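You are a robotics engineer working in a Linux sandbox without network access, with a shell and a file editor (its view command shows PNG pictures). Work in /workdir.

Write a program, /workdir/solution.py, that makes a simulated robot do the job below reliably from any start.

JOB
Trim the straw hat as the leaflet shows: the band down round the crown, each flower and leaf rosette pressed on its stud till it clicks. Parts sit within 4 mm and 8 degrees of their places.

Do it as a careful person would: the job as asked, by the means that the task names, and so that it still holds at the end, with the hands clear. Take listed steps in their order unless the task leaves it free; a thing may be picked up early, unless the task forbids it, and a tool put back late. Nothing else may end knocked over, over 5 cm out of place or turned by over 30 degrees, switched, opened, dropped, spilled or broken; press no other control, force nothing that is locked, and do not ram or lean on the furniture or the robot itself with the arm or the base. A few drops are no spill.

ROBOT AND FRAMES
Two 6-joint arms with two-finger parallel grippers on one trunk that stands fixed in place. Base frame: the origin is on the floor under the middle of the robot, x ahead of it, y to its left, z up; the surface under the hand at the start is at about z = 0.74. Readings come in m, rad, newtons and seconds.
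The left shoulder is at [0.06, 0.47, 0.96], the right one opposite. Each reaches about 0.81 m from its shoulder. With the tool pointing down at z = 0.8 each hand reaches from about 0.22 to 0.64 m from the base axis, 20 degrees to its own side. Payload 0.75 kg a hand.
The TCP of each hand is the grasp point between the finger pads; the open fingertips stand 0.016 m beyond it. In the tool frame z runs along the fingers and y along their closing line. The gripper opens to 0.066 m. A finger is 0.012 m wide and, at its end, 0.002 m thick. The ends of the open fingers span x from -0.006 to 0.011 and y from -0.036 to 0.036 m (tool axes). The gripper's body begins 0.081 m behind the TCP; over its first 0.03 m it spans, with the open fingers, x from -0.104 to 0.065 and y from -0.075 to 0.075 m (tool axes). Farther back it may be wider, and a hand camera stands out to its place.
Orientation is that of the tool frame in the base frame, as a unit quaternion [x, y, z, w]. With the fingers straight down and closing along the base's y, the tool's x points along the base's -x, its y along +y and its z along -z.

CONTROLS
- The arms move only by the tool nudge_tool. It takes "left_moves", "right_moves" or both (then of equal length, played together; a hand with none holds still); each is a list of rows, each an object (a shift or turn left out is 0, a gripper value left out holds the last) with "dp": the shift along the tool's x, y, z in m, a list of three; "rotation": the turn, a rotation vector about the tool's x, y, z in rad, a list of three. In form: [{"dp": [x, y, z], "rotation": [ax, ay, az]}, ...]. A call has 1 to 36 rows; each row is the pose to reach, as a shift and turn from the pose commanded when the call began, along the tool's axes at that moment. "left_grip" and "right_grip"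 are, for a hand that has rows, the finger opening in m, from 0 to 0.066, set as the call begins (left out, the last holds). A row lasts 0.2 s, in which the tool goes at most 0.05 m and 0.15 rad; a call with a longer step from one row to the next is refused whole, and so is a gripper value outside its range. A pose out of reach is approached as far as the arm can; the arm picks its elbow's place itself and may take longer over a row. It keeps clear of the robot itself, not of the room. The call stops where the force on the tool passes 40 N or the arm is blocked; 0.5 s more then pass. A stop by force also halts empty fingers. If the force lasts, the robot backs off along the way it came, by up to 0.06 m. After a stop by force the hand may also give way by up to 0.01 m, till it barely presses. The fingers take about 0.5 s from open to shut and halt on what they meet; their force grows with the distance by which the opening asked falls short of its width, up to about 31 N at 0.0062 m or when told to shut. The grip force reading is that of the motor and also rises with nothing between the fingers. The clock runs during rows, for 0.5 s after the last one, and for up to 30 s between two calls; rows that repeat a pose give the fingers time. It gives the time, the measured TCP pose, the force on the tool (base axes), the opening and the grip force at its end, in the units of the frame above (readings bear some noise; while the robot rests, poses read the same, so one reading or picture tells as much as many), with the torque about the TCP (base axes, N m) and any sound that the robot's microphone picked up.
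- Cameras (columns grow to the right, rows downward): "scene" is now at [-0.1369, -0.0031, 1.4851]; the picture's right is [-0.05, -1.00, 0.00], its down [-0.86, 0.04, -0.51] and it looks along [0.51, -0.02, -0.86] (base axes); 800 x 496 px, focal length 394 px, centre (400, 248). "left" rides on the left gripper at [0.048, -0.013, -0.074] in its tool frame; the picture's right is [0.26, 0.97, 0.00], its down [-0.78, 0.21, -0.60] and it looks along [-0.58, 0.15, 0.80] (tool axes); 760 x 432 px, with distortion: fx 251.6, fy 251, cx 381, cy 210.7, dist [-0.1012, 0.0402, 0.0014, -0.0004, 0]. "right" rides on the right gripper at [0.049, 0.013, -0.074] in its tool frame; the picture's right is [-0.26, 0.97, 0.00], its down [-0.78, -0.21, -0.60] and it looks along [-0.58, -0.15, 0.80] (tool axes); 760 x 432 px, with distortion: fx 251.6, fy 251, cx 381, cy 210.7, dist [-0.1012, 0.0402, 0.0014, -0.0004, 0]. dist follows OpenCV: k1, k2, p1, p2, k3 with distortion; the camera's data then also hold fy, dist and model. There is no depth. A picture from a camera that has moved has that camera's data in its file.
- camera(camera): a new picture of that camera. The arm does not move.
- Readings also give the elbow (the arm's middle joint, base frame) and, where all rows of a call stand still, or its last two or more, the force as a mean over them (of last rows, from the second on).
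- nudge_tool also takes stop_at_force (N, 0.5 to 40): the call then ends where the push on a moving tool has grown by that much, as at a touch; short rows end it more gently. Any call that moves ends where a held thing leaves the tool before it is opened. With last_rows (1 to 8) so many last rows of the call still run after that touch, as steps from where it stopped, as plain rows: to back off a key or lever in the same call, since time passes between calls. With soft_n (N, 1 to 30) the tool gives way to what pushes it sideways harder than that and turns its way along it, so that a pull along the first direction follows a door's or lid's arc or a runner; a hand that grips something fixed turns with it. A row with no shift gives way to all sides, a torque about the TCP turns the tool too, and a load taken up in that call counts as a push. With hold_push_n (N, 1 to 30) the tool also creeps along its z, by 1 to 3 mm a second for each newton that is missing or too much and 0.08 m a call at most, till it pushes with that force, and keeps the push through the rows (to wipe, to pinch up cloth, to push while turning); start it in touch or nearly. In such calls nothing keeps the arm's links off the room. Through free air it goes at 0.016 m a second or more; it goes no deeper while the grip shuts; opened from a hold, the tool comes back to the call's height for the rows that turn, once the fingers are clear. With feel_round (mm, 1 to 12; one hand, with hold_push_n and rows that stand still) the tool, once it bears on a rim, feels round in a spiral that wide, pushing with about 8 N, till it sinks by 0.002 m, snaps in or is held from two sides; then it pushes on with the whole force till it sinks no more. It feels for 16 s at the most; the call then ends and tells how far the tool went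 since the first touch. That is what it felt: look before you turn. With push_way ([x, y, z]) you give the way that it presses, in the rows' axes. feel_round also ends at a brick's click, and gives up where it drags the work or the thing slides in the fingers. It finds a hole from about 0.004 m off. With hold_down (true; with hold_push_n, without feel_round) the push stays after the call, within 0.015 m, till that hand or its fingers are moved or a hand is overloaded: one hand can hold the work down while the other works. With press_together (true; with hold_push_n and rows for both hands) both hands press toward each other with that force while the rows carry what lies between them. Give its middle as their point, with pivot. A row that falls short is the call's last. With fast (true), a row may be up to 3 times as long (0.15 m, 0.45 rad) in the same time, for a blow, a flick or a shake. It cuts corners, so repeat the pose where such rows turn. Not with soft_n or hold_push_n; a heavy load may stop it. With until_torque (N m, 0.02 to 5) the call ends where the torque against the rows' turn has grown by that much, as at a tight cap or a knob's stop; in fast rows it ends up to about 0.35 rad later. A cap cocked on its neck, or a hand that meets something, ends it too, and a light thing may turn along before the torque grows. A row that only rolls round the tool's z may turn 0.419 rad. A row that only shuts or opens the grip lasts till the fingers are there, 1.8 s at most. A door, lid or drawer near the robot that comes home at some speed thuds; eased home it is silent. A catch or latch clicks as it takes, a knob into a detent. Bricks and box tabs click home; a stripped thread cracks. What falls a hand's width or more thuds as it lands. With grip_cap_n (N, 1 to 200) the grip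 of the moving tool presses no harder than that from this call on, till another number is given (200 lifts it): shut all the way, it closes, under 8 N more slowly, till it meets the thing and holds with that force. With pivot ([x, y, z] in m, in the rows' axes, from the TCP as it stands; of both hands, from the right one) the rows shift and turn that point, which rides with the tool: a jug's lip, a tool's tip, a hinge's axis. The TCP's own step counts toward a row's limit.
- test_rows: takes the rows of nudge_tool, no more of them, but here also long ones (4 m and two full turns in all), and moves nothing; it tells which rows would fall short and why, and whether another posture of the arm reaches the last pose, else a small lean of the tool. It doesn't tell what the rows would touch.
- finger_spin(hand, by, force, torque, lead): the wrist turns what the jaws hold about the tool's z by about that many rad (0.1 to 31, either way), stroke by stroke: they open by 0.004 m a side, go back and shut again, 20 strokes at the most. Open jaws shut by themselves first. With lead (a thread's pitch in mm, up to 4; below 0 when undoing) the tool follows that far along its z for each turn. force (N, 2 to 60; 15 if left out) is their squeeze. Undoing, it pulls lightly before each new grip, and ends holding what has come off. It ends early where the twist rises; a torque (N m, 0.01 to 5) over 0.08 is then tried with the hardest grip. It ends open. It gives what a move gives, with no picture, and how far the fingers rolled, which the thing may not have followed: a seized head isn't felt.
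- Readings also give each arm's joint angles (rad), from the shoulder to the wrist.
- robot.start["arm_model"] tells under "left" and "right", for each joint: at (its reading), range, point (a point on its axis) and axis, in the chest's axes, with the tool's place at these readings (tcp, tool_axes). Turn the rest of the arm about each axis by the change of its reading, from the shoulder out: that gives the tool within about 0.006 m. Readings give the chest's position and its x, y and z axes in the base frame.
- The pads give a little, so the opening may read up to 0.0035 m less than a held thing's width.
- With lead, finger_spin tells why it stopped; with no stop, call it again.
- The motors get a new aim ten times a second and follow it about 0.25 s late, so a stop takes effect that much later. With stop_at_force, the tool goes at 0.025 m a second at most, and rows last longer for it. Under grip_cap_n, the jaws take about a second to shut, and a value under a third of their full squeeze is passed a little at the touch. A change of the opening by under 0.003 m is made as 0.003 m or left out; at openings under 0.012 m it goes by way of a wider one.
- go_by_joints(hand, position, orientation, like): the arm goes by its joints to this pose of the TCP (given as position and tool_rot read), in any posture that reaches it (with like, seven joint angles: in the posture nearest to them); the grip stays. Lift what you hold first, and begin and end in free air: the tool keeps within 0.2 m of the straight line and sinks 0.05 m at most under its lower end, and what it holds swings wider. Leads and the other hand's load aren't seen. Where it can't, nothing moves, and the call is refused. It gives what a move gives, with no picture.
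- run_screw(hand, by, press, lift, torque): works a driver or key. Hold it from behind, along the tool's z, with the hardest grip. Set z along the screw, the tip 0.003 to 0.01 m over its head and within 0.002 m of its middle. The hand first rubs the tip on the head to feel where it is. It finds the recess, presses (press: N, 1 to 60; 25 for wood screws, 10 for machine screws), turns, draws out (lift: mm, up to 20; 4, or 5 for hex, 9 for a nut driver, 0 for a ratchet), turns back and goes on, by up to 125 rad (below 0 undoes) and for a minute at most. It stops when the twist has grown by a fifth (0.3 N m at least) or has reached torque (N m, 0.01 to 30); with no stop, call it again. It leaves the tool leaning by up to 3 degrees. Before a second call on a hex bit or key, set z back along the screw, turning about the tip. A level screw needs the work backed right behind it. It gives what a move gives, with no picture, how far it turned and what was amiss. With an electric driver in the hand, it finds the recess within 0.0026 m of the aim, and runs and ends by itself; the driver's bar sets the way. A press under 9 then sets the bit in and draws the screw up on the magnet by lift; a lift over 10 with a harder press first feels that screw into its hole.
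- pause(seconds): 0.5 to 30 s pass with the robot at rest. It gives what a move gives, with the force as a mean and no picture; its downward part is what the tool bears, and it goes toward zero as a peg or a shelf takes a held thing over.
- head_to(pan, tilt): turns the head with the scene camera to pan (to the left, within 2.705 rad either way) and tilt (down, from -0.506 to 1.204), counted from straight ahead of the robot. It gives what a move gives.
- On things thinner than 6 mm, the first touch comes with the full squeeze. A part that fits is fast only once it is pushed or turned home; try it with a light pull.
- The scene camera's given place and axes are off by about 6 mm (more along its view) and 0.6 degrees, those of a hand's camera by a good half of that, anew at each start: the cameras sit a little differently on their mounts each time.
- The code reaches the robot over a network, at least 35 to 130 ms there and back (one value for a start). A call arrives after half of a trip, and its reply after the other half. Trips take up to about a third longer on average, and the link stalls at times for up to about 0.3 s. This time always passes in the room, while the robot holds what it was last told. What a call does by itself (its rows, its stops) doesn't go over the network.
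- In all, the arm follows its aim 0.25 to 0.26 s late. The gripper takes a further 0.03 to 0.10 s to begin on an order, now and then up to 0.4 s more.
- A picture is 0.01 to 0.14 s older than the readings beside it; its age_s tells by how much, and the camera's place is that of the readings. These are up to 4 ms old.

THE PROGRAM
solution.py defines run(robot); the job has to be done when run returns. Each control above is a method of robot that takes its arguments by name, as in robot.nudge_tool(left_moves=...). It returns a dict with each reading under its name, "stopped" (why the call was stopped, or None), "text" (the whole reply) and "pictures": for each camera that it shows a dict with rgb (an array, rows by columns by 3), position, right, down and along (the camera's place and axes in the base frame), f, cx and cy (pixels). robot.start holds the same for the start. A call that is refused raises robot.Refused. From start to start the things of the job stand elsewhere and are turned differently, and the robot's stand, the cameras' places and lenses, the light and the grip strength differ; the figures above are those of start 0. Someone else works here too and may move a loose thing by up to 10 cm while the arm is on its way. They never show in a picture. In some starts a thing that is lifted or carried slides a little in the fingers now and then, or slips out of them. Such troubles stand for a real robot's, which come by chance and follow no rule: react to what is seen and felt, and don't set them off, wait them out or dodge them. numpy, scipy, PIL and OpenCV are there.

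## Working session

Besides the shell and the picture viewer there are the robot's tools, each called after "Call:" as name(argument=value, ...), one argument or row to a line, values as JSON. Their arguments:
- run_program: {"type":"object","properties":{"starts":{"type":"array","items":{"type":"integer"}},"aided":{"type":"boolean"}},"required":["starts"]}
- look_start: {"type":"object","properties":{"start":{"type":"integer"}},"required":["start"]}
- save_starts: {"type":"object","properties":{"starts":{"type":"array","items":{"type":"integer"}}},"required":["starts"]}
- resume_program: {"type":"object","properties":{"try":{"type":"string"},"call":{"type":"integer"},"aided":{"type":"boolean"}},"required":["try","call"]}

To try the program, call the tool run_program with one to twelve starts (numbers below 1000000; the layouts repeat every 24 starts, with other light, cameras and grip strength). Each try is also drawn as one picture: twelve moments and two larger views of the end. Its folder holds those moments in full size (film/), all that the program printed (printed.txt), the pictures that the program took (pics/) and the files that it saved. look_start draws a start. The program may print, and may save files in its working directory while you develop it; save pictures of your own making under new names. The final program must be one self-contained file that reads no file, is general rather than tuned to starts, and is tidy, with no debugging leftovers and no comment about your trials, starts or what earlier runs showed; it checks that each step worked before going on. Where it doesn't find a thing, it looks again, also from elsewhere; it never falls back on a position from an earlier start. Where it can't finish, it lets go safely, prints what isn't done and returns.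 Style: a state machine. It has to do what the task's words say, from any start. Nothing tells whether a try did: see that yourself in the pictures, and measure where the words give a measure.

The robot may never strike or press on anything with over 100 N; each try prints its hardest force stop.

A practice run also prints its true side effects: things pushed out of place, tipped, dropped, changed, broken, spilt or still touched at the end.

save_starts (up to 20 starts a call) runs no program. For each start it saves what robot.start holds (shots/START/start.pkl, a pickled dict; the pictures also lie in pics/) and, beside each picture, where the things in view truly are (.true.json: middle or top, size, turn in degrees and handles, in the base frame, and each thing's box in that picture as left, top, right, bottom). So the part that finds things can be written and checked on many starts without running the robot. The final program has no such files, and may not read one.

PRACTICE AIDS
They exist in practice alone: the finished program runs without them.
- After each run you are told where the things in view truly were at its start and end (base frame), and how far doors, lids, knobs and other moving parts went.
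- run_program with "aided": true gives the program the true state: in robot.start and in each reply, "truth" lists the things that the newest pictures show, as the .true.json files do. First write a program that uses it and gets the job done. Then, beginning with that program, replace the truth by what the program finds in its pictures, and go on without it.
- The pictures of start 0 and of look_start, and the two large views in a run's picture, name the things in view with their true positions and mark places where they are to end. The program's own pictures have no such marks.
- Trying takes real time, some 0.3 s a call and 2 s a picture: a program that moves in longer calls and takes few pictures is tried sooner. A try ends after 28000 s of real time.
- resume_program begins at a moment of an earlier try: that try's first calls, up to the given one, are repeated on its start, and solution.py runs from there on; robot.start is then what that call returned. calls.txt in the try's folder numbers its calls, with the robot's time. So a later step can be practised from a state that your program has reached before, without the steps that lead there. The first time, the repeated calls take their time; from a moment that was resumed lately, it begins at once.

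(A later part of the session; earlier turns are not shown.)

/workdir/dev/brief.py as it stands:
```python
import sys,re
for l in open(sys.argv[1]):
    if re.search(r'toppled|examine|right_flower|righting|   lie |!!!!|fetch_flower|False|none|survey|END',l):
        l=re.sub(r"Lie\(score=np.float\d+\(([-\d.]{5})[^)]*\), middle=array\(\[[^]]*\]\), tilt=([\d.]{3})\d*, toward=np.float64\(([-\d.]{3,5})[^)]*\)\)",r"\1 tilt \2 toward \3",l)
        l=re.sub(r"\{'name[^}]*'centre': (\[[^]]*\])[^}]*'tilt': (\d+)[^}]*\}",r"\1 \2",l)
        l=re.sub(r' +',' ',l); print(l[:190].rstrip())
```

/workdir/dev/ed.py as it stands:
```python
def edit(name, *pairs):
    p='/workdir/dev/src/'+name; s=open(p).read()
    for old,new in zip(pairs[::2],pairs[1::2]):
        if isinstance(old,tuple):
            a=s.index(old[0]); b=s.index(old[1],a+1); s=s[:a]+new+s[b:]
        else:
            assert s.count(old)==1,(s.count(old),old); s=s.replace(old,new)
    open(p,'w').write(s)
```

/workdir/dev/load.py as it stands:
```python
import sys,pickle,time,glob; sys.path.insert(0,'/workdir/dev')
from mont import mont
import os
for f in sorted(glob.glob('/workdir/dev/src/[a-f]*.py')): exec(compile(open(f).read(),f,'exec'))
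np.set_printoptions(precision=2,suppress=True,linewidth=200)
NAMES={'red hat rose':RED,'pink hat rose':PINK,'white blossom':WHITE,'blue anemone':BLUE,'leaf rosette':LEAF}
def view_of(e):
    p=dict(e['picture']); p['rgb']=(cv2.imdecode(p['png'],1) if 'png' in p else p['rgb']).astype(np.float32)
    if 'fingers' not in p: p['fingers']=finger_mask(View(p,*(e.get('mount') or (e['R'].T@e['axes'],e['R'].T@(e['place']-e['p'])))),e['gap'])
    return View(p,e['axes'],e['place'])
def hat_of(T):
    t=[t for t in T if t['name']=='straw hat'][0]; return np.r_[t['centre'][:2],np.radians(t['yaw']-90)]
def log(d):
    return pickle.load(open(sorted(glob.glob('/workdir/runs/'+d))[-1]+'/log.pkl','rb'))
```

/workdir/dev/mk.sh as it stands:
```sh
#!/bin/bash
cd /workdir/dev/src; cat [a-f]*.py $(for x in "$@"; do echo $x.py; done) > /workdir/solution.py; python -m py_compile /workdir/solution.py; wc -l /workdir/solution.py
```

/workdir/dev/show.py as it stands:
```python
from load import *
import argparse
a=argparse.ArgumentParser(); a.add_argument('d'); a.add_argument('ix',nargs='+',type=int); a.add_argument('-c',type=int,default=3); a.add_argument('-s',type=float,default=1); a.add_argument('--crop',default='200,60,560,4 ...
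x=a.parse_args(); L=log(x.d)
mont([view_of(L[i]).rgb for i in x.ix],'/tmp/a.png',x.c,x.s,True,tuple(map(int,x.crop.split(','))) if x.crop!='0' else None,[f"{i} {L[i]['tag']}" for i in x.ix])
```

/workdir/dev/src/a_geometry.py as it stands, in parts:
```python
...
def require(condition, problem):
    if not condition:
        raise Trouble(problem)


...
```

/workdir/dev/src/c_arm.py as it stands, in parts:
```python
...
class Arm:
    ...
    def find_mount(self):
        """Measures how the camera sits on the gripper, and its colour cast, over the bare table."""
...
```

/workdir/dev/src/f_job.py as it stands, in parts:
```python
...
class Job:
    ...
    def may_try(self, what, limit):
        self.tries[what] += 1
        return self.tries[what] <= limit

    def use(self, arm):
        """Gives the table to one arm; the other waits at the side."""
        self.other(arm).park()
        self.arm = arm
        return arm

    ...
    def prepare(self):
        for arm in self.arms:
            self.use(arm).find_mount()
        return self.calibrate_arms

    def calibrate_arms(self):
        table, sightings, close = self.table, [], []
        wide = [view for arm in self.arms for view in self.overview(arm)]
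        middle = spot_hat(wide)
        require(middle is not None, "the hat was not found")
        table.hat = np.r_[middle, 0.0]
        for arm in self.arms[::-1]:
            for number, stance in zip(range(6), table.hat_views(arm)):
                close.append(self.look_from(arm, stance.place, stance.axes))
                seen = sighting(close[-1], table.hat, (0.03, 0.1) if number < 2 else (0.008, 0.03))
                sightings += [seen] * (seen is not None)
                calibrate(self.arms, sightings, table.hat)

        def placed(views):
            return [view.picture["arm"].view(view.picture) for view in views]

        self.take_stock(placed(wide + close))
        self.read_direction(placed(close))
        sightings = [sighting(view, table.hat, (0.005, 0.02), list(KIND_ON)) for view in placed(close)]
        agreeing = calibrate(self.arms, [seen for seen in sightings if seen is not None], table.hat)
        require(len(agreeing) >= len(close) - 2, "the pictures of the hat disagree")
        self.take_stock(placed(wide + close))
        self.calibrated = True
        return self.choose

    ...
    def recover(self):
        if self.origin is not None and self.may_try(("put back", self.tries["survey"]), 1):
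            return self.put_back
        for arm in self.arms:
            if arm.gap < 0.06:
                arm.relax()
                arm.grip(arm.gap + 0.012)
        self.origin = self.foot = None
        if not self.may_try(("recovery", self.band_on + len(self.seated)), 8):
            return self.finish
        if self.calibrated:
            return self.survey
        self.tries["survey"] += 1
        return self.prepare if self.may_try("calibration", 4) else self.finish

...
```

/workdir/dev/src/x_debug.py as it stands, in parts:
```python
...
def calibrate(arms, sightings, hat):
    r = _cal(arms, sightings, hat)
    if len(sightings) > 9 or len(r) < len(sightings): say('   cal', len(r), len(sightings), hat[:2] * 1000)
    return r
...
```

```bash
cd /workdir; head -18 runs/027_start8/out.txt | cut -c1-200; for d in runs/02[1-7]_*; do [ -f $d/out.txt ] && awk -v d=$d '/   cal /{ if ($2!=$3) printf "%s:%s/%s ", substr(d,6), $2,$3 }' $d/out.txt; done; echo; grep -h "   touch" runs/027_*/out.txt | awk '{gsub(/[\[\]]/," "); print $4}' | sort -n | tr '\n' ' '
```

```text
t=0 call=0 pic=0 prepare
t=18 call=12 pic=0 calibrate_arms
   cal 0 2 [406.5  21. ]
   cal 1 3 [432.6  26.1]
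   cal 3 4 [431.9  27.6]
   cal 2 5 [427.6  30.8]
   cal 3 6 [428.2  30.3]
   cal 3 7 [417.6  38.6]
   cal 4 8 [416.6  37. ]
   cal 5 9 [416.1  37.6]
   cal 6 10 [416.4  37.2]
   cal 7 11 [416.8  37.5]
   cal 8 12 [416.8  37.6]
   cal 11 12 [414.7  37.5]
   hat [414.7  37.5] 176.8 true ([0.418, 0.036], 176.0)
   leaflet [670. -35.  -3.] (0.6585, -0.039, -2.0) band [327.  305.  754.1  -0.8  -0.8] [0.332, 0.304, 0.756]
   flowers 9 blu[646 234 740] lea[ 298 -386  740] red[ 314 -250  740] pin[ 374 -325  740] blu[ 390 -427  740] lea[ 500 -375  740] whi[ 467 -271  740] whi[ 606 -296  740] pin[486 274 740]
t=166 call=110 pic=22 fetch_band
027_start3:0/2 027_start3:0/3 027_start3:0/4 027_start3:0/4 027_start3:1/5 027_start3:2/6 027_start3:3/7 027_start3:4/8 027_start3:5/9 027_start3:6/10 027_start8:0/2 027_start8:1/3 027_start8:3/4 027_start8:2/5 027_start8:3/6 027_start8:3/7 027_start8:4/8 027_start8:5/9 027_start8:6/10 027_start8:7/11 027_start8:8/12 027_start8:11/12 
3.7 4. 4. 4. 4.1 4.1 4.1 4.2 4.2 4.2 4.2 4.2 4.3 4.3 4.4 4.4 4.4 4.5 4.5 4.6 4.6 4.7 4.7 4.7 4.7 4.7 4.7 4.7 4.8 4.8 4.8 4.9 5. 5. 5.1 5.2 5.2 5.3 5.4 5.4 5.5 5.6 5.6 5.6 5.8 5.8 5.8 5.8 5.8 5.8 5.9 5.9 5.9 6.2 9. 9.1 9.3 10. 11.1 74.8 74.9 75. 75.1 75.2 75.4 76.1 76.2 
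```

```bash
cd /workdir/dev; python - <<'E'
from ed import edit
edit('f_job.py',
'''        for arm in self.arms:
            self.use(arm).find_mount()
''','''        for arm in self.arms:
            arm.errors = np.zeros_like(arm.errors)
            self.use(arm).find_mount()
''',
'''                calibrate(self.arms, sightings, table.hat)

''','''                strays = len(sightings) - len(calibrate(self.arms, sightings, table.hat))
                require(strays <= self.tries["calibration"] // 2, "the hat has moved between its pictures")

''',
'self.may_try("calibration", 4)', 'self.may_try("calibration", 6)')
E
./mk.sh x_debug; awk 'length>120{print FILENAME": "FNR}' src/[a-f]*.py
```

```text
2154 /workdir/solution.py
src/b2_things.py: 65
src/d_plan.py: 269
src/f_job.py: 560
```

Call:
run_program(
  starts=[110,111,112,113,114,115,119,123],
  aided=true,
)

```text
start 110: the program ran to its end; ended at 1115 s after 628 calls; force stops 0; side effects: none; picture: runs/028_start110/film.png
truly, at the start (base frame, m): straw hat middle [0.413, -0.038, 0.778], turned -90.0 degrees; blue hat band middle [0.313, 0.267, 0.756], turned -89.0 degrees; leaf rosette middle [0.285, -0.235, 0.752], turned -118.0 degrees; blue anemone middle [0.605, -0.216, 0.751], turned -82.0 degrees; pink hat rose middle [0.487, 0.167, 0.756], turned 126.0 degrees; white blossom middle [0.31, -0.368, 0.751], turned -131.0 degrees; red hat rose middle [0.448, -0.289, 0.758], turned 7.0 degrees; white blossom middle [0.647, -0.326, 0.751], turned 150.0 degrees; pink hat rose middle [0.572, -0.529, 0.756], turned 126.0 degrees; blue anemone middle [0.54, 0.243, 0.751], turned 49.0 degrees; leaf rosette middle [0.377, -0.459, 0.752], turned -58.0 degrees
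truly, at the end (base frame, m): straw hat middle [0.413, -0.029, 0.778], turned -91.0 degrees; blue hat band middle [0.413, -0.027, 0.76], turned 143.0 degrees; leaf rosette middle [0.475, 0.076, 0.757], turned 81.0 degrees; blue anemone middle [0.411, -0.149, 0.756], turned 19.0 degrees; pink hat rose middle [0.354, 0.076, 0.761], turned 113.0 degrees; white blossom middle [0.308, -0.087, 0.756], turned 146.0 degrees; red hat rose middle [0.293, -0.027, 0.763], turned 51.0 degrees; white blossom middle [0.31, 0.033, 0.756], turned 126.0 degrees; pink hat rose middle [0.351, -0.132, 0.761], turned -81.0 degrees; blue anemone middle [0.414, 0.091, 0.756], turned 27.0 degrees; leaf rosette middle [0.47, -0.132, 0.757], turned 140.0 degrees; drilled block middle [0.508, 0.855, 0.761], turned -90.0 degrees
The hat is trimmed.

start 111: the program ran to its end; ended at 1041 s after 575 calls; force stops 0; side effects: none; picture: runs/028_start111/film.png
truly, at the start (base frame, m): straw hat middle [0.413, -0.038, 0.778], turned -90.0 degrees; blue hat band middle [0.336, 0.274, 0.756], turned -105.0 degrees; leaf rosette middle [0.298, -0.265, 0.752], turned -92.0 degrees; blue anemone middle [0.631, -0.346, 0.751], turned 95.0 degrees; pink hat rose middle [0.555, 0.196, 0.756], turned -8.0 degrees; white blossom middle [0.542, -0.279, 0.751], turned 161.0 degrees; red hat rose middle [0.344, -0.352, 0.758], turned -110.0 degrees; white blossom middle [0.444, -0.271, 0.751], turned -101.0 degrees; pink hat rose middle [0.402, -0.444, 0.756], turned -113.0 degrees; blue anemone middle [0.509, 0.325, 0.751], turned -38.0 degrees; leaf rosette middle [0.655, -0.243, 0.752], turned 104.0 degrees; leaflet middle [0.719, 0.04, 0.873], turned -92.0 degrees
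truly, at the end (base frame, m): straw hat middle [0.411, -0.036, 0.778], turned -90.0 degrees; blue hat band middle [0.412, -0.035, 0.76], turned 151.0 degrees; leaf rosette middle [0.472, 0.07, 0.757], turned 102.0 degrees; blue anemone middle [0.41, -0.156, 0.756], turned -151.0 degrees; pink hat rose middle [0.352, 0.069, 0.761], turned -38.0 degrees; white blossom middle [0.308, 0.025, 0.756], turned 151.0 degrees; red hat rose middle [0.291, -0.035, 0.763], turned -32.0 degrees; white blossom middle [0.307, -0.095, 0.756], turned -8.0 degrees; pink hat rose middle [0.35, -0.139, 0.761], turned 59.0 degrees; blue anemone middle [0.412, 0.084, 0.756], turned -57.0 degrees; leaf rosette middle [0.469, -0.141, 0.757], turned -147.0 degrees; drilled block middle [0.508, 0.855, 0.761], turned -90.0 degrees
The hat is trimmed.

start 112: the program ran to its end; ended at 1034 s after 586 calls; force stops 0; side effects: none; picture: runs/028_start112/film.png
truly, at the start (base frame, m): straw hat middle [0.469, -0.044, 0.778], turned -95.0 degrees; blue hat band middle [0.418, 0.254, 0.756], turned -98.0 degrees; leaf rosette middle [0.321, -0.41, 0.752], turned 27.0 degrees; blue anemone middle [0.394, -0.326, 0.751], turned 180.0 degrees; pink hat rose middle [0.575, 0.278, 0.756], turned -54.0 degrees; white blossom middle [0.494, -0.425, 0.751], turned 142.0 degrees; red hat rose middle [0.433, -0.52, 0.758], turned 109.0 degrees; white blossom middle [0.535, -0.279, 0.751], turned 51.0 degrees; pink hat rose middle [0.412, -0.394, 0.756], turned -86.0 degrees; blue anemone middle [0.601, 0.163, 0.751], turned 128.0 degrees; leaf rosette middle [0.624, -0.269, 0.752], turned -1.0 degrees
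truly, at the end (base frame, m): straw hat middle [0.464, -0.04, 0.778], turned -94.0 degrees; blue hat band middle [0.464, -0.039, 0.76], turned -114.0 degrees; leaf rosette middle [0.532, 0.061, 0.757], turned 112.0 degrees; blue anemone middle [0.455, -0.159, 0.756], turned -41.0 degrees; pink hat rose middle [0.413, 0.068, 0.761], turned -77.0 degrees; white blossom middle [0.365, 0.028, 0.756], turned 171.0 degrees; red hat rose middle [0.345, -0.031, 0.763], turned -177.0 degrees; white blossom middle [0.356, -0.092, 0.756], turned 116.0 degrees; pink hat rose middle [0.397, -0.139, 0.761], turned 65.0 degrees; blue anemone middle [0.474, 0.08, 0.756], turned 64.0 degrees; leaf rosette middle [0.516, -0.146, 0.757], turned 114.0 degrees
The hat is trimmed.

start 113: the program ran to its end; ended at 1329 s after 779 calls; force stops 0; side effects: none; picture: runs/028_start113/film.png
truly, at the start (base frame, m): straw hat middle [0.485, -0.041, 0.778], turned -91.0 degrees; blue hat band middle [0.469, 0.354, 0.756], turned -86.0 degrees; leaf rosette middle [0.307, -0.27, 0.752], turned -110.0 degrees; blue anemone middle [0.355, -0.449, 0.751], turned 153.0 degrees; pink hat rose middle [0.612, 0.283, 0.756], turned -2.0 degrees; white blossom middle [0.59, -0.282, 0.751], turned 97.0 degrees; red hat rose middle [0.345, -0.342, 0.758], turned 5.0 degrees; white blossom middle [0.492, -0.318, 0.751], turned -174.0 degrees; pink hat rose middle [0.411, -0.272, 0.756], turned 123.0 degrees; blue anemone middle [0.575, 0.17, 0.751], turned -106.0 degrees; leaf rosette middle [0.453, -0.476, 0.752], turned -65.0 degrees; drilled block middle [0.558, 0.855, 0.761], turned -90.0 degrees
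truly, at the end (base frame, m): straw hat middle [0.451, -0.037, 0.778], turned -91.0 degrees; blue hat band middle [0.452, -0.037, 0.76], turned -118.0 degrees; leaf rosette middle [0.514, 0.064, 0.757], turned -66.0 degrees; blue anemone middle [0.449, -0.157, 0.756], turned -35.0 degrees; pink hat rose middle [0.393, 0.068, 0.761], turned -43.0 degrees; white blossom middle [0.346, -0.095, 0.756], turned 126.0 degrees; red hat rose middle [0.331, -0.035, 0.763], turned 61.0 degrees; white blossom middle [0.349, 0.025, 0.756], turned -165.0 degrees; pink hat rose middle [0.389, -0.14, 0.761], turned -98.0 degrees; blue anemone middle [0.454, 0.083, 0.756], turned -156.0 degrees; leaf rosette middle [0.508, -0.141, 0.757], turned 123.0 degrees
calibrate_arms: the hat has moved between its pictures
fetch_band: the band is not where it was
The hat is trimmed.

start 114: the program ran to its end; ended at 1136 s after 635 calls; force stops 0; side effects: none; picture: runs/028_start114/film.png
truly, at the start (base frame, m): straw hat middle [0.507, -0.067, 0.778], turned -94.0 degrees; blue hat band middle [0.496, 0.321, 0.756], turned -176.0 degrees; leaf rosette middle [0.36, -0.372, 0.752], turned 149.0 degrees; blue anemone middle [0.45, -0.313, 0.751], turned 125.0 degrees; pink hat rose middle [0.557, 0.177, 0.756], turned -150.0 degrees; white blossom middle [0.631, -0.49, 0.751], turned -53.0 degrees; red hat rose middle [0.678, -0.309, 0.758], turned 13.0 degrees; white blossom middle [0.605, -0.275, 0.751], turned -68.0 degrees; pink hat rose middle [0.432, -0.431, 0.756], turned -66.0 degrees; blue anemone middle [0.677, 0.22, 0.751], turned -98.0 degrees; leaf rosette middle [0.564, -0.363, 0.752], turned 67.0 degrees; drilled block middle [0.608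, 0.855, 0.761], turned -90.0 degrees
truly, at the end (base frame, m): straw hat middle [0.437, -0.011, 0.778], turned -85.0 degrees; blue hat band middle [0.436, -0.011, 0.76], turned -164.0 degrees; leaf rosette middle [0.485, 0.097, 0.757], turned -154.0 degrees; blue anemone middle [0.447, -0.131, 0.756], turned -94.0 degrees; pink hat rose middle [0.368, 0.087, 0.761], turned -172.0 degrees; white blossom middle [0.338, -0.08, 0.756], turned 15.0 degrees; red hat rose middle [0.317, -0.022, 0.763], turned 4.0 degrees; white blossom middle [0.328, 0.039, 0.756], turned -122.0 degrees; pink hat rose middle [0.386, -0.12, 0.761], turned 93.0 degrees; blue anemone middle [0.426, 0.108, 0.756], turned -168.0 degrees; leaf rosette middle [0.504, -0.111, 0.757], turned -130.0 degrees
The hat is trimmed.

start 115: the program ran to its end; ended at 3195 s after 1802 calls; force stops 0; side effects: none; picture: runs/028_start115/film.png
truly, at the start (base frame, m): straw hat middle [0.413, -0.038, 0.778], turned -90.0 degrees; blue hat band middle [0.366, 0.364, 0.756], turned 180.0 degrees; leaf rosette middle [0.253, -0.251, 0.752], turned -86.0 degrees; blue anemone middle [0.393, -0.386, 0.751], turned -8.0 degrees; pink hat rose middle [0.478, 0.175, 0.756], turned 17.0 degrees; white blossom middle [0.313, -0.436, 0.751], turned -108.0 degrees; red hat rose middle [0.372, -0.254, 0.758], turned 58.0 degrees; white blossom middle [0.612, -0.211, 0.751], turned 119.0 degrees; pink hat rose middle [0.455, -0.334, 0.756], turned 0.0 degrees; blue anemone middle [0.544, 0.284, 0.751], turned -5.0 degrees; leaf rosette middle [0.536, -0.305, 0.752], turned -101.0 degrees; leaflet middle [0.712, 0.07, 0.873], turned -94.0 degrees
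truly, at the end (base frame, m): straw hat middle [0.413, -0.04, 0.778], turned -90.0 degrees; blue hat band middle [0.413, -0.04, 0.76], turned 44.0 degrees; leaf rosette middle [0.472, 0.066, 0.757], turned 89.0 degrees; blue anemone middle [0.413, -0.16, 0.756], turned 146.0 degrees; pink hat rose middle [0.352, 0.064, 0.761], turned 5.0 degrees; white blossom middle [0.309, -0.1, 0.756], turned 165.0 degrees; red hat rose middle [0.42, -0.082, 0.834], turned -149.0 degrees; white blossom middle [0.309, 0.02, 0.756], turned 64.0 degrees; pink hat rose middle [0.353, -0.144, 0.761], turned 139.0 degrees; blue anemone middle [0.412, 0.08, 0.756], turned -31.0 degrees; leaf rosette middle [0.474, -0.142, 0.757], turned 49.0 degrees; drilled block middle [0.508, 0.855, 0.761], turned -90.0 degrees
right_flower: the toppled white blossom was missed
Not done: the red rose on stud 0

start 119: the program ran to its end; ended at 1023 s after 556 calls; force stops 0; side effects: none; picture: runs/028_start119/film.png
truly, at the start (base frame, m): straw hat middle [0.413, -0.038, 0.778], turned -90.0 degrees; blue hat band middle [0.357, 0.38, 0.756], turned 64.0 degrees; leaf rosette middle [0.25, -0.241, 0.752], turned 163.0 degrees; blue anemone middle [0.482, -0.509, 0.751], turned -168.0 degrees; pink hat rose middle [0.447, 0.187, 0.756], turned 131.0 degrees; white blossom middle [0.627, -0.264, 0.751], turned 145.0 degrees; red hat rose middle [0.469, -0.363, 0.758], turned -2.0 degrees; white blossom middle [0.519, -0.245, 0.751], turned -66.0 degrees; pink hat rose middle [0.614, -0.163, 0.756], turned 83.0 degrees; blue anemone middle [0.544, 0.325, 0.751], turned -169.0 degrees; leaf rosette middle [0.402, -0.447, 0.752], turned -57.0 degrees; leaflet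 middle [0.758, 0.036, 0.873], turned -88.0 degrees
truly, at the end (base frame, m): straw hat middle [0.409, -0.038, 0.778], turned -90.0 degrees; blue hat band middle [0.409, -0.037, 0.76], turned -64.0 degrees; leaf rosette middle [0.471, 0.067, 0.757], turned 25.0 degrees; blue anemone middle [0.409, -0.158, 0.756], turned -5.0 degrees; pink hat rose middle [0.349, 0.066, 0.761], turned 129.0 degrees; white blossom middle [0.305, 0.022, 0.756], turned 87.0 degrees; red hat rose middle [0.289, -0.038, 0.763], turned 45.0 degrees; white blossom middle [0.305, -0.098, 0.756], turned -12.0 degrees; pink hat rose middle [0.349, -0.142, 0.761], turned 152.0 degrees; blue anemone middle [0.409, 0.082, 0.756], turned 169.0 degrees; leaf rosette middle [0.468, -0.141, 0.757], turned 127.0 degrees; drilled block middle [0.508, 0.855, 0.761], turned -90.0 degrees
The hat is trimmed.

start 123: the program ran to its end; ended at 1549 s after 892 calls; force stops 0; side effects: none; picture: runs/028_start123/film.png
truly, at the start (base frame, m): straw hat middle [0.492, -0.029, 0.778], turned -92.0 degrees; blue hat band middle [0.379, 0.278, 0.756], turned 96.0 degrees; leaf rosette middle [0.312, -0.265, 0.752], turned -136.0 degrees; blue anemone middle [0.519, -0.349, 0.751], turned 101.0 degrees; pink hat rose middle [0.554, 0.22, 0.756], turned -72.0 degrees; white blossom middle [0.385, -0.493, 0.751], turned 2.0 degrees; red hat rose middle [0.306, -0.349, 0.758], turned -110.0 degrees; white blossom middle [0.497, -0.47, 0.751], turned 25.0 degrees; pink hat rose middle [0.578, -0.253, 0.756], turned 84.0 degrees; blue anemone middle [0.594, 0.383, 0.751], turned -136.0 degrees; leaf rosette middle [0.429, -0.23, 0.752], turned -117.0 degrees
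truly, at the end (base frame, m): straw hat middle [0.466, -0.009, 0.778], turned -102.0 degrees; blue hat band middle [0.467, -0.008, 0.76], turned 70.0 degrees; leaf rosette middle [0.546, 0.079, 0.757], turned -81.0 degrees; blue anemone middle [0.442, -0.126, 0.756], turned -128.0 degrees; pink hat rose middle [0.428, 0.105, 0.761], turned -96.0 degrees; white blossom middle [0.376, 0.071, 0.756], turned 123.0 degrees; red hat rose middle [0.349, 0.015, 0.763], turned -66.0 degrees; white blossom middle [0.352, -0.047, 0.756], turned 124.0 degrees; pink hat rose middle [0.387, -0.099, 0.761], turned 178.0 degrees; blue anemone middle [0.49, 0.109, 0.756], turned 162.0 degrees; leaf rosette middle [0.506, -0.122, 0.757], turned 17.0 degrees
The hat is trimmed.
```

```bash
cd /workdir; rm -rf runs/*/pics; for d in runs/028_*; do echo $d held $(grep -c "held band" $d/out.txt) touch $(grep -c "   touch" $d/out.txt) press $(grep -c "   press" $d/out.txt) click $(grep -c " click" $d/out.txt) False $(grep -c "False\|none" $d/out.txt) examine $(grep -c examine $d/out.txt); grep -h "^END\|   \.\." $d/out.txt | cut -c1-200; done; sed -n 14,50p runs/028_start115/out.txt | cut -c1-170
```

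```text
runs/028_start110 held 13 touch 10 press 5 click 9 False 1 examine 0
END t=1115 {'band': 1, 'red rose': 1, 'white blossom': 2, 'pink rose': 2, 'blue anemone': 2, 'leaf rosette': 3}
runs/028_start111 held 5 touch 10 press 7 click 9 False 0 examine 0
END t=1041 {'band': 1, 'red rose': 1, 'white blossom': 2, 'pink rose': 2, 'blue anemone': 2, 'leaf rosette': 3}
runs/028_start112 held 6 touch 12 press 3 click 9 False 0 examine 0
END t=1034 {'band': 1, 'red rose': 1, 'white blossom': 2, 'pink rose': 2, 'blue anemone': 2, 'leaf rosette': 3}
runs/028_start113 held 8 touch 10 press 4 click 9 False 1 examine 0
END t=1329 {'trouble': 2, ('recovery', 0): 2, 'survey': 2, 'calibration': 1, 'band': 3, 'turn for the band': 1, 'red rose': 1, 'white blossom': 2, 'pink rose': 2, 'blue anemone': 2, 'leaf rosette': 3}
runs/028_start114 held 5 touch 10 press 5 click 9 False 0 examine 0
END t=1136 {'band': 1, 'turn': 1, 'red rose': 1, 'white blossom': 2, 'pink rose': 2, 'blue anemone': 2, 'leaf rosette': 3}
runs/028_start115 held 6 touch 27 press 3 click 8 False 54 examine 19
END t=3195 {'band': 1, 'red rose': 18, 'white blossom': 3, 'trouble': 1, ('recovery', np.int64(1)): 1, 'survey': 1, 'pink rose': 2, 'blue anemone': 2, 'leaf rosette': 3}
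runs/028_start119 held 5 touch 10 press 5 click 9 False 0 examine 0
END t=1023 {'band': 1, 'red rose': 1, 'white blossom': 2, 'pink rose': 2, 'blue anemone': 2, 'leaf rosette': 3}
runs/028_start123 held 5 touch 12 press 5 click 9 False 0 examine 1
END t=1549 {'band': 1, 'red rose': 1, 'white blossom': 8, 'survey': 2, 'pink rose': 2, 'blue anemone': 2, 'turn': 2, 'leaf rosette': 3}
   held band 27 [411.2 -41.4 846.1  -0.4   0.1] hat [411.7 -38.9] ([0.413, -0.039, 0.846], 1)
   held band 29 [410.8 -40.5 845.3   0.1   0.1] hat [411.7 -38.9] ([0.413, -0.038, 0.846], 1)
   held band 31 [410.6 -41.  823.1  -0.    0.8] hat [411.6 -38.7] ([0.413, -0.039, 0.824], 1)
   held band 33 [409.9 -40.2 811.5   0.2   0.3] hat [410.9 -38.3] ([0.412, -0.038, 0.813], 1)
t=265 call=163 pic=34 check_band
   band True [410.2 -38.8 761.2  -0.3   0.7] ([0.412, -0.038, 0.76], 0)
t=304 call=183 pic=38 fetch_flower right red rose [ 371.8 -255.7  740. ] lean 0.32 stud 0 merit -0.4
   hold none 39 0.0407
t=336 call=196 pic=40 examine_flower
   lie Lie(score=np.float64(0.6464461301024109), middle=array([ 0.4, -0.3,  0.8]), tilt=0.0, toward=np.float64(0.1287330768170193)) {'name': 'red hat rose', 'centre': [0.
t=386 call=222 pic=45 fetch_flower right red rose [ 371.5 -256.5  740. ] lean 0.32 stud 0 merit -0.4
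   hold none 46 0.0407
t=401 call=231 pic=47 set_down
   hold 47 False gap 0.0407 foot-nom [0. 0. 0.] free None true (array([ 1. , -0.8,  0.7]), 0)
   touch [ 0.1 -1.  76.1] push 5.1 F [-1.3 -1.5  6. ]  dt 15 [53. 33. 87.  4. 43.  2.]
t=431 call=247 pic=48 fetch_flower left red rose [369.8 -38.7 816. ] lean 0.32 stud 0 merit 6.8
   hold none 49 0.0403
t=470 call=264 pic=50 examine_flower
   lie Lie(score=np.float64(0.5191148561952862), middle=array([ 0.4, -0. ,  0.8]), tilt=0.0, toward=np.float64(0.012990000443153276)) {'name': 'red hat rose', 'centre': [
t=510 call=287 pic=55 fetch_flower left red rose [368.6 -40.9 816. ] lean 0.32 stud 0 merit 6.8
   hold none 56 0.0407
t=523 call=295 pic=57 set_down
   hold 57 False gap 0.0407 foot-nom [0. 0. 0.] free None true (array([-3.9,  1.4, -1.9]), 1)
   touch [ 0.1 -1.2 77.4] push 8.5 F [ 1.8 -2.9 11.9]  dt 18 [57. 60. 35.  3. 65.  1.]
t=555 call=314 pic=58 fetch_flower right red rose [415.  -77.9 816. ] lean 0.32 stud 0 merit 6.8
   hold none 59 0.0407
t=589 call=329 pic=60 examine_flower
   lie Lie(score=np.float64(0.5935355950117494), middle=array([ 0.4, -0.1,  0.8]), tilt=0.0, toward=np.float64(0.09161916821881627)) {'name': 'red hat rose', 'centre': [0
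t=624 call=350 pic=65 fetch_flower right red rose [415.3 -78.  816. ] lean 0.32 stud 0 merit 6.8
   hold none 66 0.0407
t=639 call=358 pic=67 set_down
   hold 67 False gap 0.0407 foot-nom [0. 0. 0.] free None true (array([ 0.8, -0.9, -0.4]), 0)
   touch [ 1.2  1.3 76.7] push 4.9 F [-2.3 -2.2  6.7]  dt 17 [46. 32. 88.  3. 42.  2.]
t=667 call=375 pic=68 fetch_flower right red rose [419.  -78.5 816. ] lean 0.32 stud 0 merit 6.8
   hold none 69 0.0405
t=692 call=389 pic=70 examine_flower
   lie Lie(score=np.float64(0.5934941376503872), middle=array([ 0.4, -0.1,  0.8]), tilt=0.0, toward=np.float64(0.035114097508001804)) {'name': 'red hat rose', 'centre': [
```

```bash
cd /workdir; rm -f /tmp/a.png; python dev/show.py '028_start115' 39 47 49 59 -c 2 -s 1.0; grep -n "white blossom" -A3 runs/028_start115/out.txt | grep -v "^--" | cut -c1-170 | head -24; python dev/brief.py runs/028_start123/out.txt | cut -c1-140 | head -30;  grep "held band\|   band\|!!!" runs/028_start110/out.txt runs/028_start113/out.txt | cut -c14-150
```

```text
182:t=2274 call=1310 pic=218 fetch_flower right white blossom [392.4 -16.2 816. ] lean 0.42 stud -1 merit 6.9
183-t=2279 call=1313 pic=219 examine_flower
184:   lie Lie(score=np.float64(-0.07046772028763351), middle=array([ 0.4, -0. ,  0.8]), tilt=1.08, toward=np.float64(-0.1892132688570053)) {'name': 'white blossom', 'cen
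185-t=2315 call=1334 pic=224 right_flower
186-   righting right [408.4 -18.8 839.1] z [ -4.7   1.8 -99.9] x [-93.3  35.5   5. ] -1.6 right [ 473.4 -242.5  766.6] z [ 73.  -28.5 -62.2] x [-57.9  22.6 -78.3] -0.3
187:!!!! right_flower: the toppled white blossom was missed
188-t=2334 call=1343 pic=224 recover
189-t=2337 call=1345 pic=224 survey
190-   hat [411.9 -37.2] 180.3 true ([0.413, -0.037], 180.0)
193:t=2467 call=1429 pic=242 fetch_flower right white blossom [ 610.2 -211.5  740. ] lean 0.42 stud -1 merit -0.0
194-   hold 243 True gap 0.0357 foot-nom [-0.3 -0.2 -0.2] free [-0.4 -0.2 -0.2] true (array([ 0.4, -0.6,  0.2]), 1)
195-t=2494 call=1439 pic=244 seat_flower
196-   hold 244 True gap 0.0357 foot-nom [-0.4 -0.2 -0.2] free [-0.  -0.3 -0.6] true (array([0.5, 0.6, 0.3]), 0)
199:t=2534 call=1461 pic=246 fetch_flower right white blossom [ 312.4 -437.5  740. ] lean 0.42 stud 1 merit -0.4
200-   hold 247 True gap 0.0353 foot-nom [ 0.8 -0.2 -1. ] free [ 0.8 -0.2 -1. ] true (array([ 0.7, -1.1, -0.2]), 0)
201-t=2559 call=1472 pic=248 seat_flower
202-   hold 248 True gap 0.0353 foot-nom [ 0.8 -0.3 -1. ] free [ 0.5 -0.2 -0.7] true (array([ 1.5, -0.2, -0.2]), 1)
253:END t=3195 {'band': 1, 'red rose': 18, 'white blossom': 3, 'trouble': 1, ('recovery', np.int64(1)): 1, 'survey': 1, 'pink rose': 2, 'blue anemone': 2, 'leaf rosette':
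t=289 call=176 pic=36 fetch_flower right red rose [ 310. -351.4 740. ] lean 0.42 stud 0 merit -0.2
t=356 call=211 pic=40 fetch_flower right white blossom [ 498.6 -473.6 740. ] lean 0.32 stud 1 merit -0.7
t=424 call=247 pic=44 fetch_flower right white blossom [ 386. -496.1 740. ] lean 0.42 stud None merit -1.7
t=478 call=276 pic=47 fetch_flower left white blossom [459.8 -28.4 816. ] lean 0.42 stud -1 merit 6.7
t=492 call=281 pic=48 examine_flower
t=532 call=302 pic=53 survey
t=647 call=381 pic=71 survey
t=778 call=470 pic=91 fetch_flower left white blossom [460.5 -29.7 816. ] lean 0.32 stud -1 merit 6.7
t=844 call=508 pic=95 fetch_flower left pink rose [562. 216.4 740. ] lean 0.42 stud -2 merit -0.2
t=906 call=543 pic=99 fetch_flower right pink rose [ 581.6 -257.5 740. ] lean 0.42 stud 2 merit -0.3
t=977 call=579 pic=103 fetch_flower left blue anemone [603.4 378.8 740. ] lean 0.42 stud -3 merit -0.1
t=1182 call=686 pic=119 fetch_flower right blue anemone [ 520.7 -353.3 740. ] lean 0.42 stud 3 merit -0.2
t=1251 call=720 pic=123 fetch_flower right leaf rosette [ 433.8 -231.5 740. ] lean 0.42 stud 4 merit -0.2
t=1322 call=761 pic=127 fetch_flower right leaf rosette [ 316. -266.9 740. ] lean 0.42 stud None merit -1.8
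t=1382 call=794 pic=130 fetch_flower left leaf rosette [430.4 -13.3 816. ] lean 0.42 stud -4 merit 6.6
!!!! The hat is trimmed.
END t=1549 {'band': 1, 'red rose': 1, 'white blossom': 8, 'survey': 2, 'pink rose': 2, 'blue anemone': 2, 'turn': 2, 'leaf rosette': 3}
t110/out.txt:   held band 23 [304.4 271.8 861.6   1.6  -0.2] hat [408.3 -35.6] ([0.31, 0.269, 0.863], 1)
t110/out.txt:   held band 25 [412.  -34.8 866.3  -0.4  -0.7] hat [408.5 -36.1] ([0.416, -0.037, 0.867], 0)
t110/out.txt:   held band 27 [410.  -37.4 844.9   0.3  -0.2] hat [408.5 -35.8] ([0.415, -0.04, 0.845], 1)
t110/out.txt:   held band 29 [410.7 -37.7 822.2  -0.2   0.2] hat [408.1 -36. ] ([0.416, -0.039, 0.823], 0)
t110/out.txt:   held band 31 [409.9 -38.8 816.9  -0.5  -0.1] hat [408.7 -36.7] ([0.415, -0.041, 0.818], 0)
t110/out.txt:   held band 33 [411.  -38.3 817.6  -0.7  -0.3] hat [410.1 -36.9] ([0.416, -0.04, 0.819], 0)
t110/out.txt:   held band 35 [411.1 -37.3 816.9  -0.4  -0. ] hat [409.8 -35.6] ([0.416, -0.039, 0.818], 0)
t110/out.txt:   held band 37 [410.8 -35.4 817.1  -0.5  -0.1] hat [408.7 -33.7] ([0.416, -0.037, 0.818], 0)
t110/out.txt:   held band 39 [408.5 -33.9 816.9  -0.5  -0. ] hat [407.2 -31.4] ([0.414, -0.036, 0.818], 0)
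t110/out.txt:   held band 41 [407.9 -31.8 817.1  -0.6  -0. ] hat [406.4 -29.8] ([0.413, -0.033, 0.818], 0)
t110/out.txt:   held band 43 [406.9 -30.7 817.5  -0.8  -0.3] hat [405.8 -28.4] ([0.412, -0.033, 0.819], 0)
t110/out.txt:   held band 45 [406.8 -28.9 817.7  -0.8  -0.3] hat [405.3 -27.4] ([0.412, -0.031, 0.819], 1)
t110/out.txt:   held band 47 [403.3 -26.8 812.4  -0.2  -0.3] hat [404.8 -26.7] ([0.41, -0.028, 0.813], 0)
t110/out.txt:   band True [404.6 -25.  761.1   0.9   0.8] ([0.41, -0.028, 0.76], 0)
t110/out.txt:!!!! The hat is trimmed.
t113/out.txt:!!!! calibrate_arms: the hat has moved between its pictures
t113/out.txt:   held band 41 [470.  359.3 860.5   0.3  -1.7] hat [460.6 -41.1] ([0.466, 0.359, 0.862], 0)
t113/out.txt:   held band 43 [462.  -37.3 869.   -0.6  -0.7] hat [459.8 -40.7] ([0.459, -0.038, 0.87], 0)
t113/out.txt:   held band 45 [457.3 -38.7 843.8   0.2   0.2] hat [460.3 -40.5] ([0.455, -0.039, 0.844], 1)
t113/out.txt:   held band 47 [458.4 -38.5 843.6   0.3   0.3] hat [460.2 -40.5] ([0.456, -0.039, 0.844], 1)
t113/out.txt:   held band 49 [457.8 -39.1 843.7   0.4   0.3] hat [460.  -40.5] ([0.455, -0.04, 0.844], 1)
t113/out.txt:   held band 51 [458.2 -39.7 843.5  -0.   -0. ] hat [459.9 -40.8] ([0.456, -0.04, 0.844], 1)
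t113/out.txt:   held band 53 [458.3 -40.3 821.9  -0.1   0.5] hat [459.3 -40.8] ([0.456, -0.041, 0.823], 1)
t113/out.txt:   held band 55 [457.9 -39.4 813.1   0.2   0.2] hat [456.8 -38.2] ([0.455, -0.04, 0.814], 1)
t113/out.txt:   band False [370.8 442.9 778.1 -11.3  -0.2] ([0.455, -0.039, 0.76], 0)
t113/out.txt:!!!! fetch_band: the band is not where it was
t113/out.txt:!!!! The hat is trimmed.
```

View /tmp/a.png

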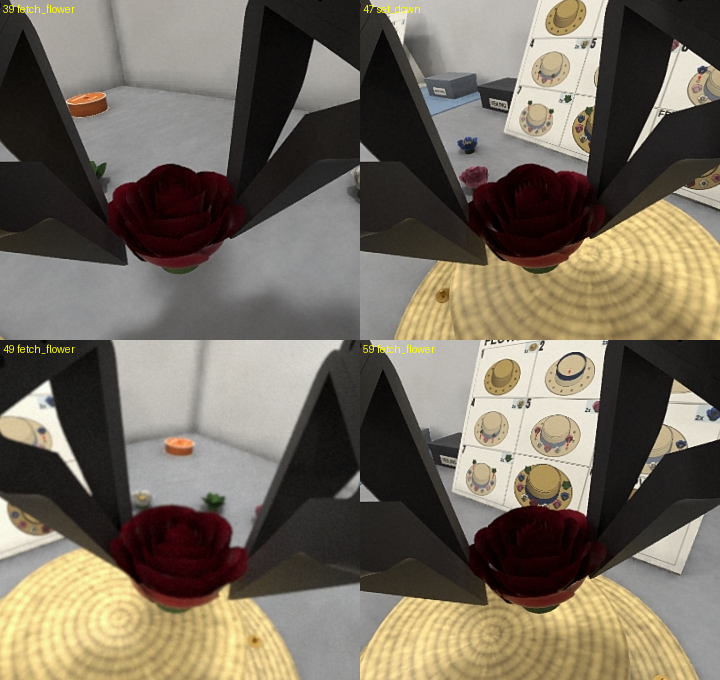

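```bash
cd /workdir/dev; ls; wc -l src/*.py; cat mk.sh; ls ../runs | tail -5
```

```text
brief.py
e1.py
e2.py
e3.py
e4.py
ed.py
finger_fit.py
geo.py
geo2.py
geofit.py
hatfit.py
kinid.py
kinid2.py
lagfit.py
lib0.py
lib1.py
load.py
m.py
mk.sh
mont.py
show.py
solution_022.py
src
src_old
t_band.py
t_foot.py
top.py
   174 src/a_geometry.py
   382 src/b1_vision.py
   261 src/b2_things.py
   406 src/c_arm.py
   274 src/d_plan.py
   565 src/f_job.py
    26 src/x1.py
    26 src/x2.py
    45 src/x3.py
    50 src/x4.py
    16 src/x5.py
    31 src/x6.py
    10 src/x7.py
    23 src/x8.py
    39 src/x9.py
    62 src/x_common.py
    92 src/x_debug.py
  2482 total
#!/bin/bash
cd /workdir/dev/src; cat [a-f]*.py $(for x in "$@"; do echo $x.py; done) > /workdir/solution.py; python -m py_compile /workdir/solution.py; wc -l /workdir/solution.py
028_start113
028_start114
028_start115
028_start119
028_start123
```

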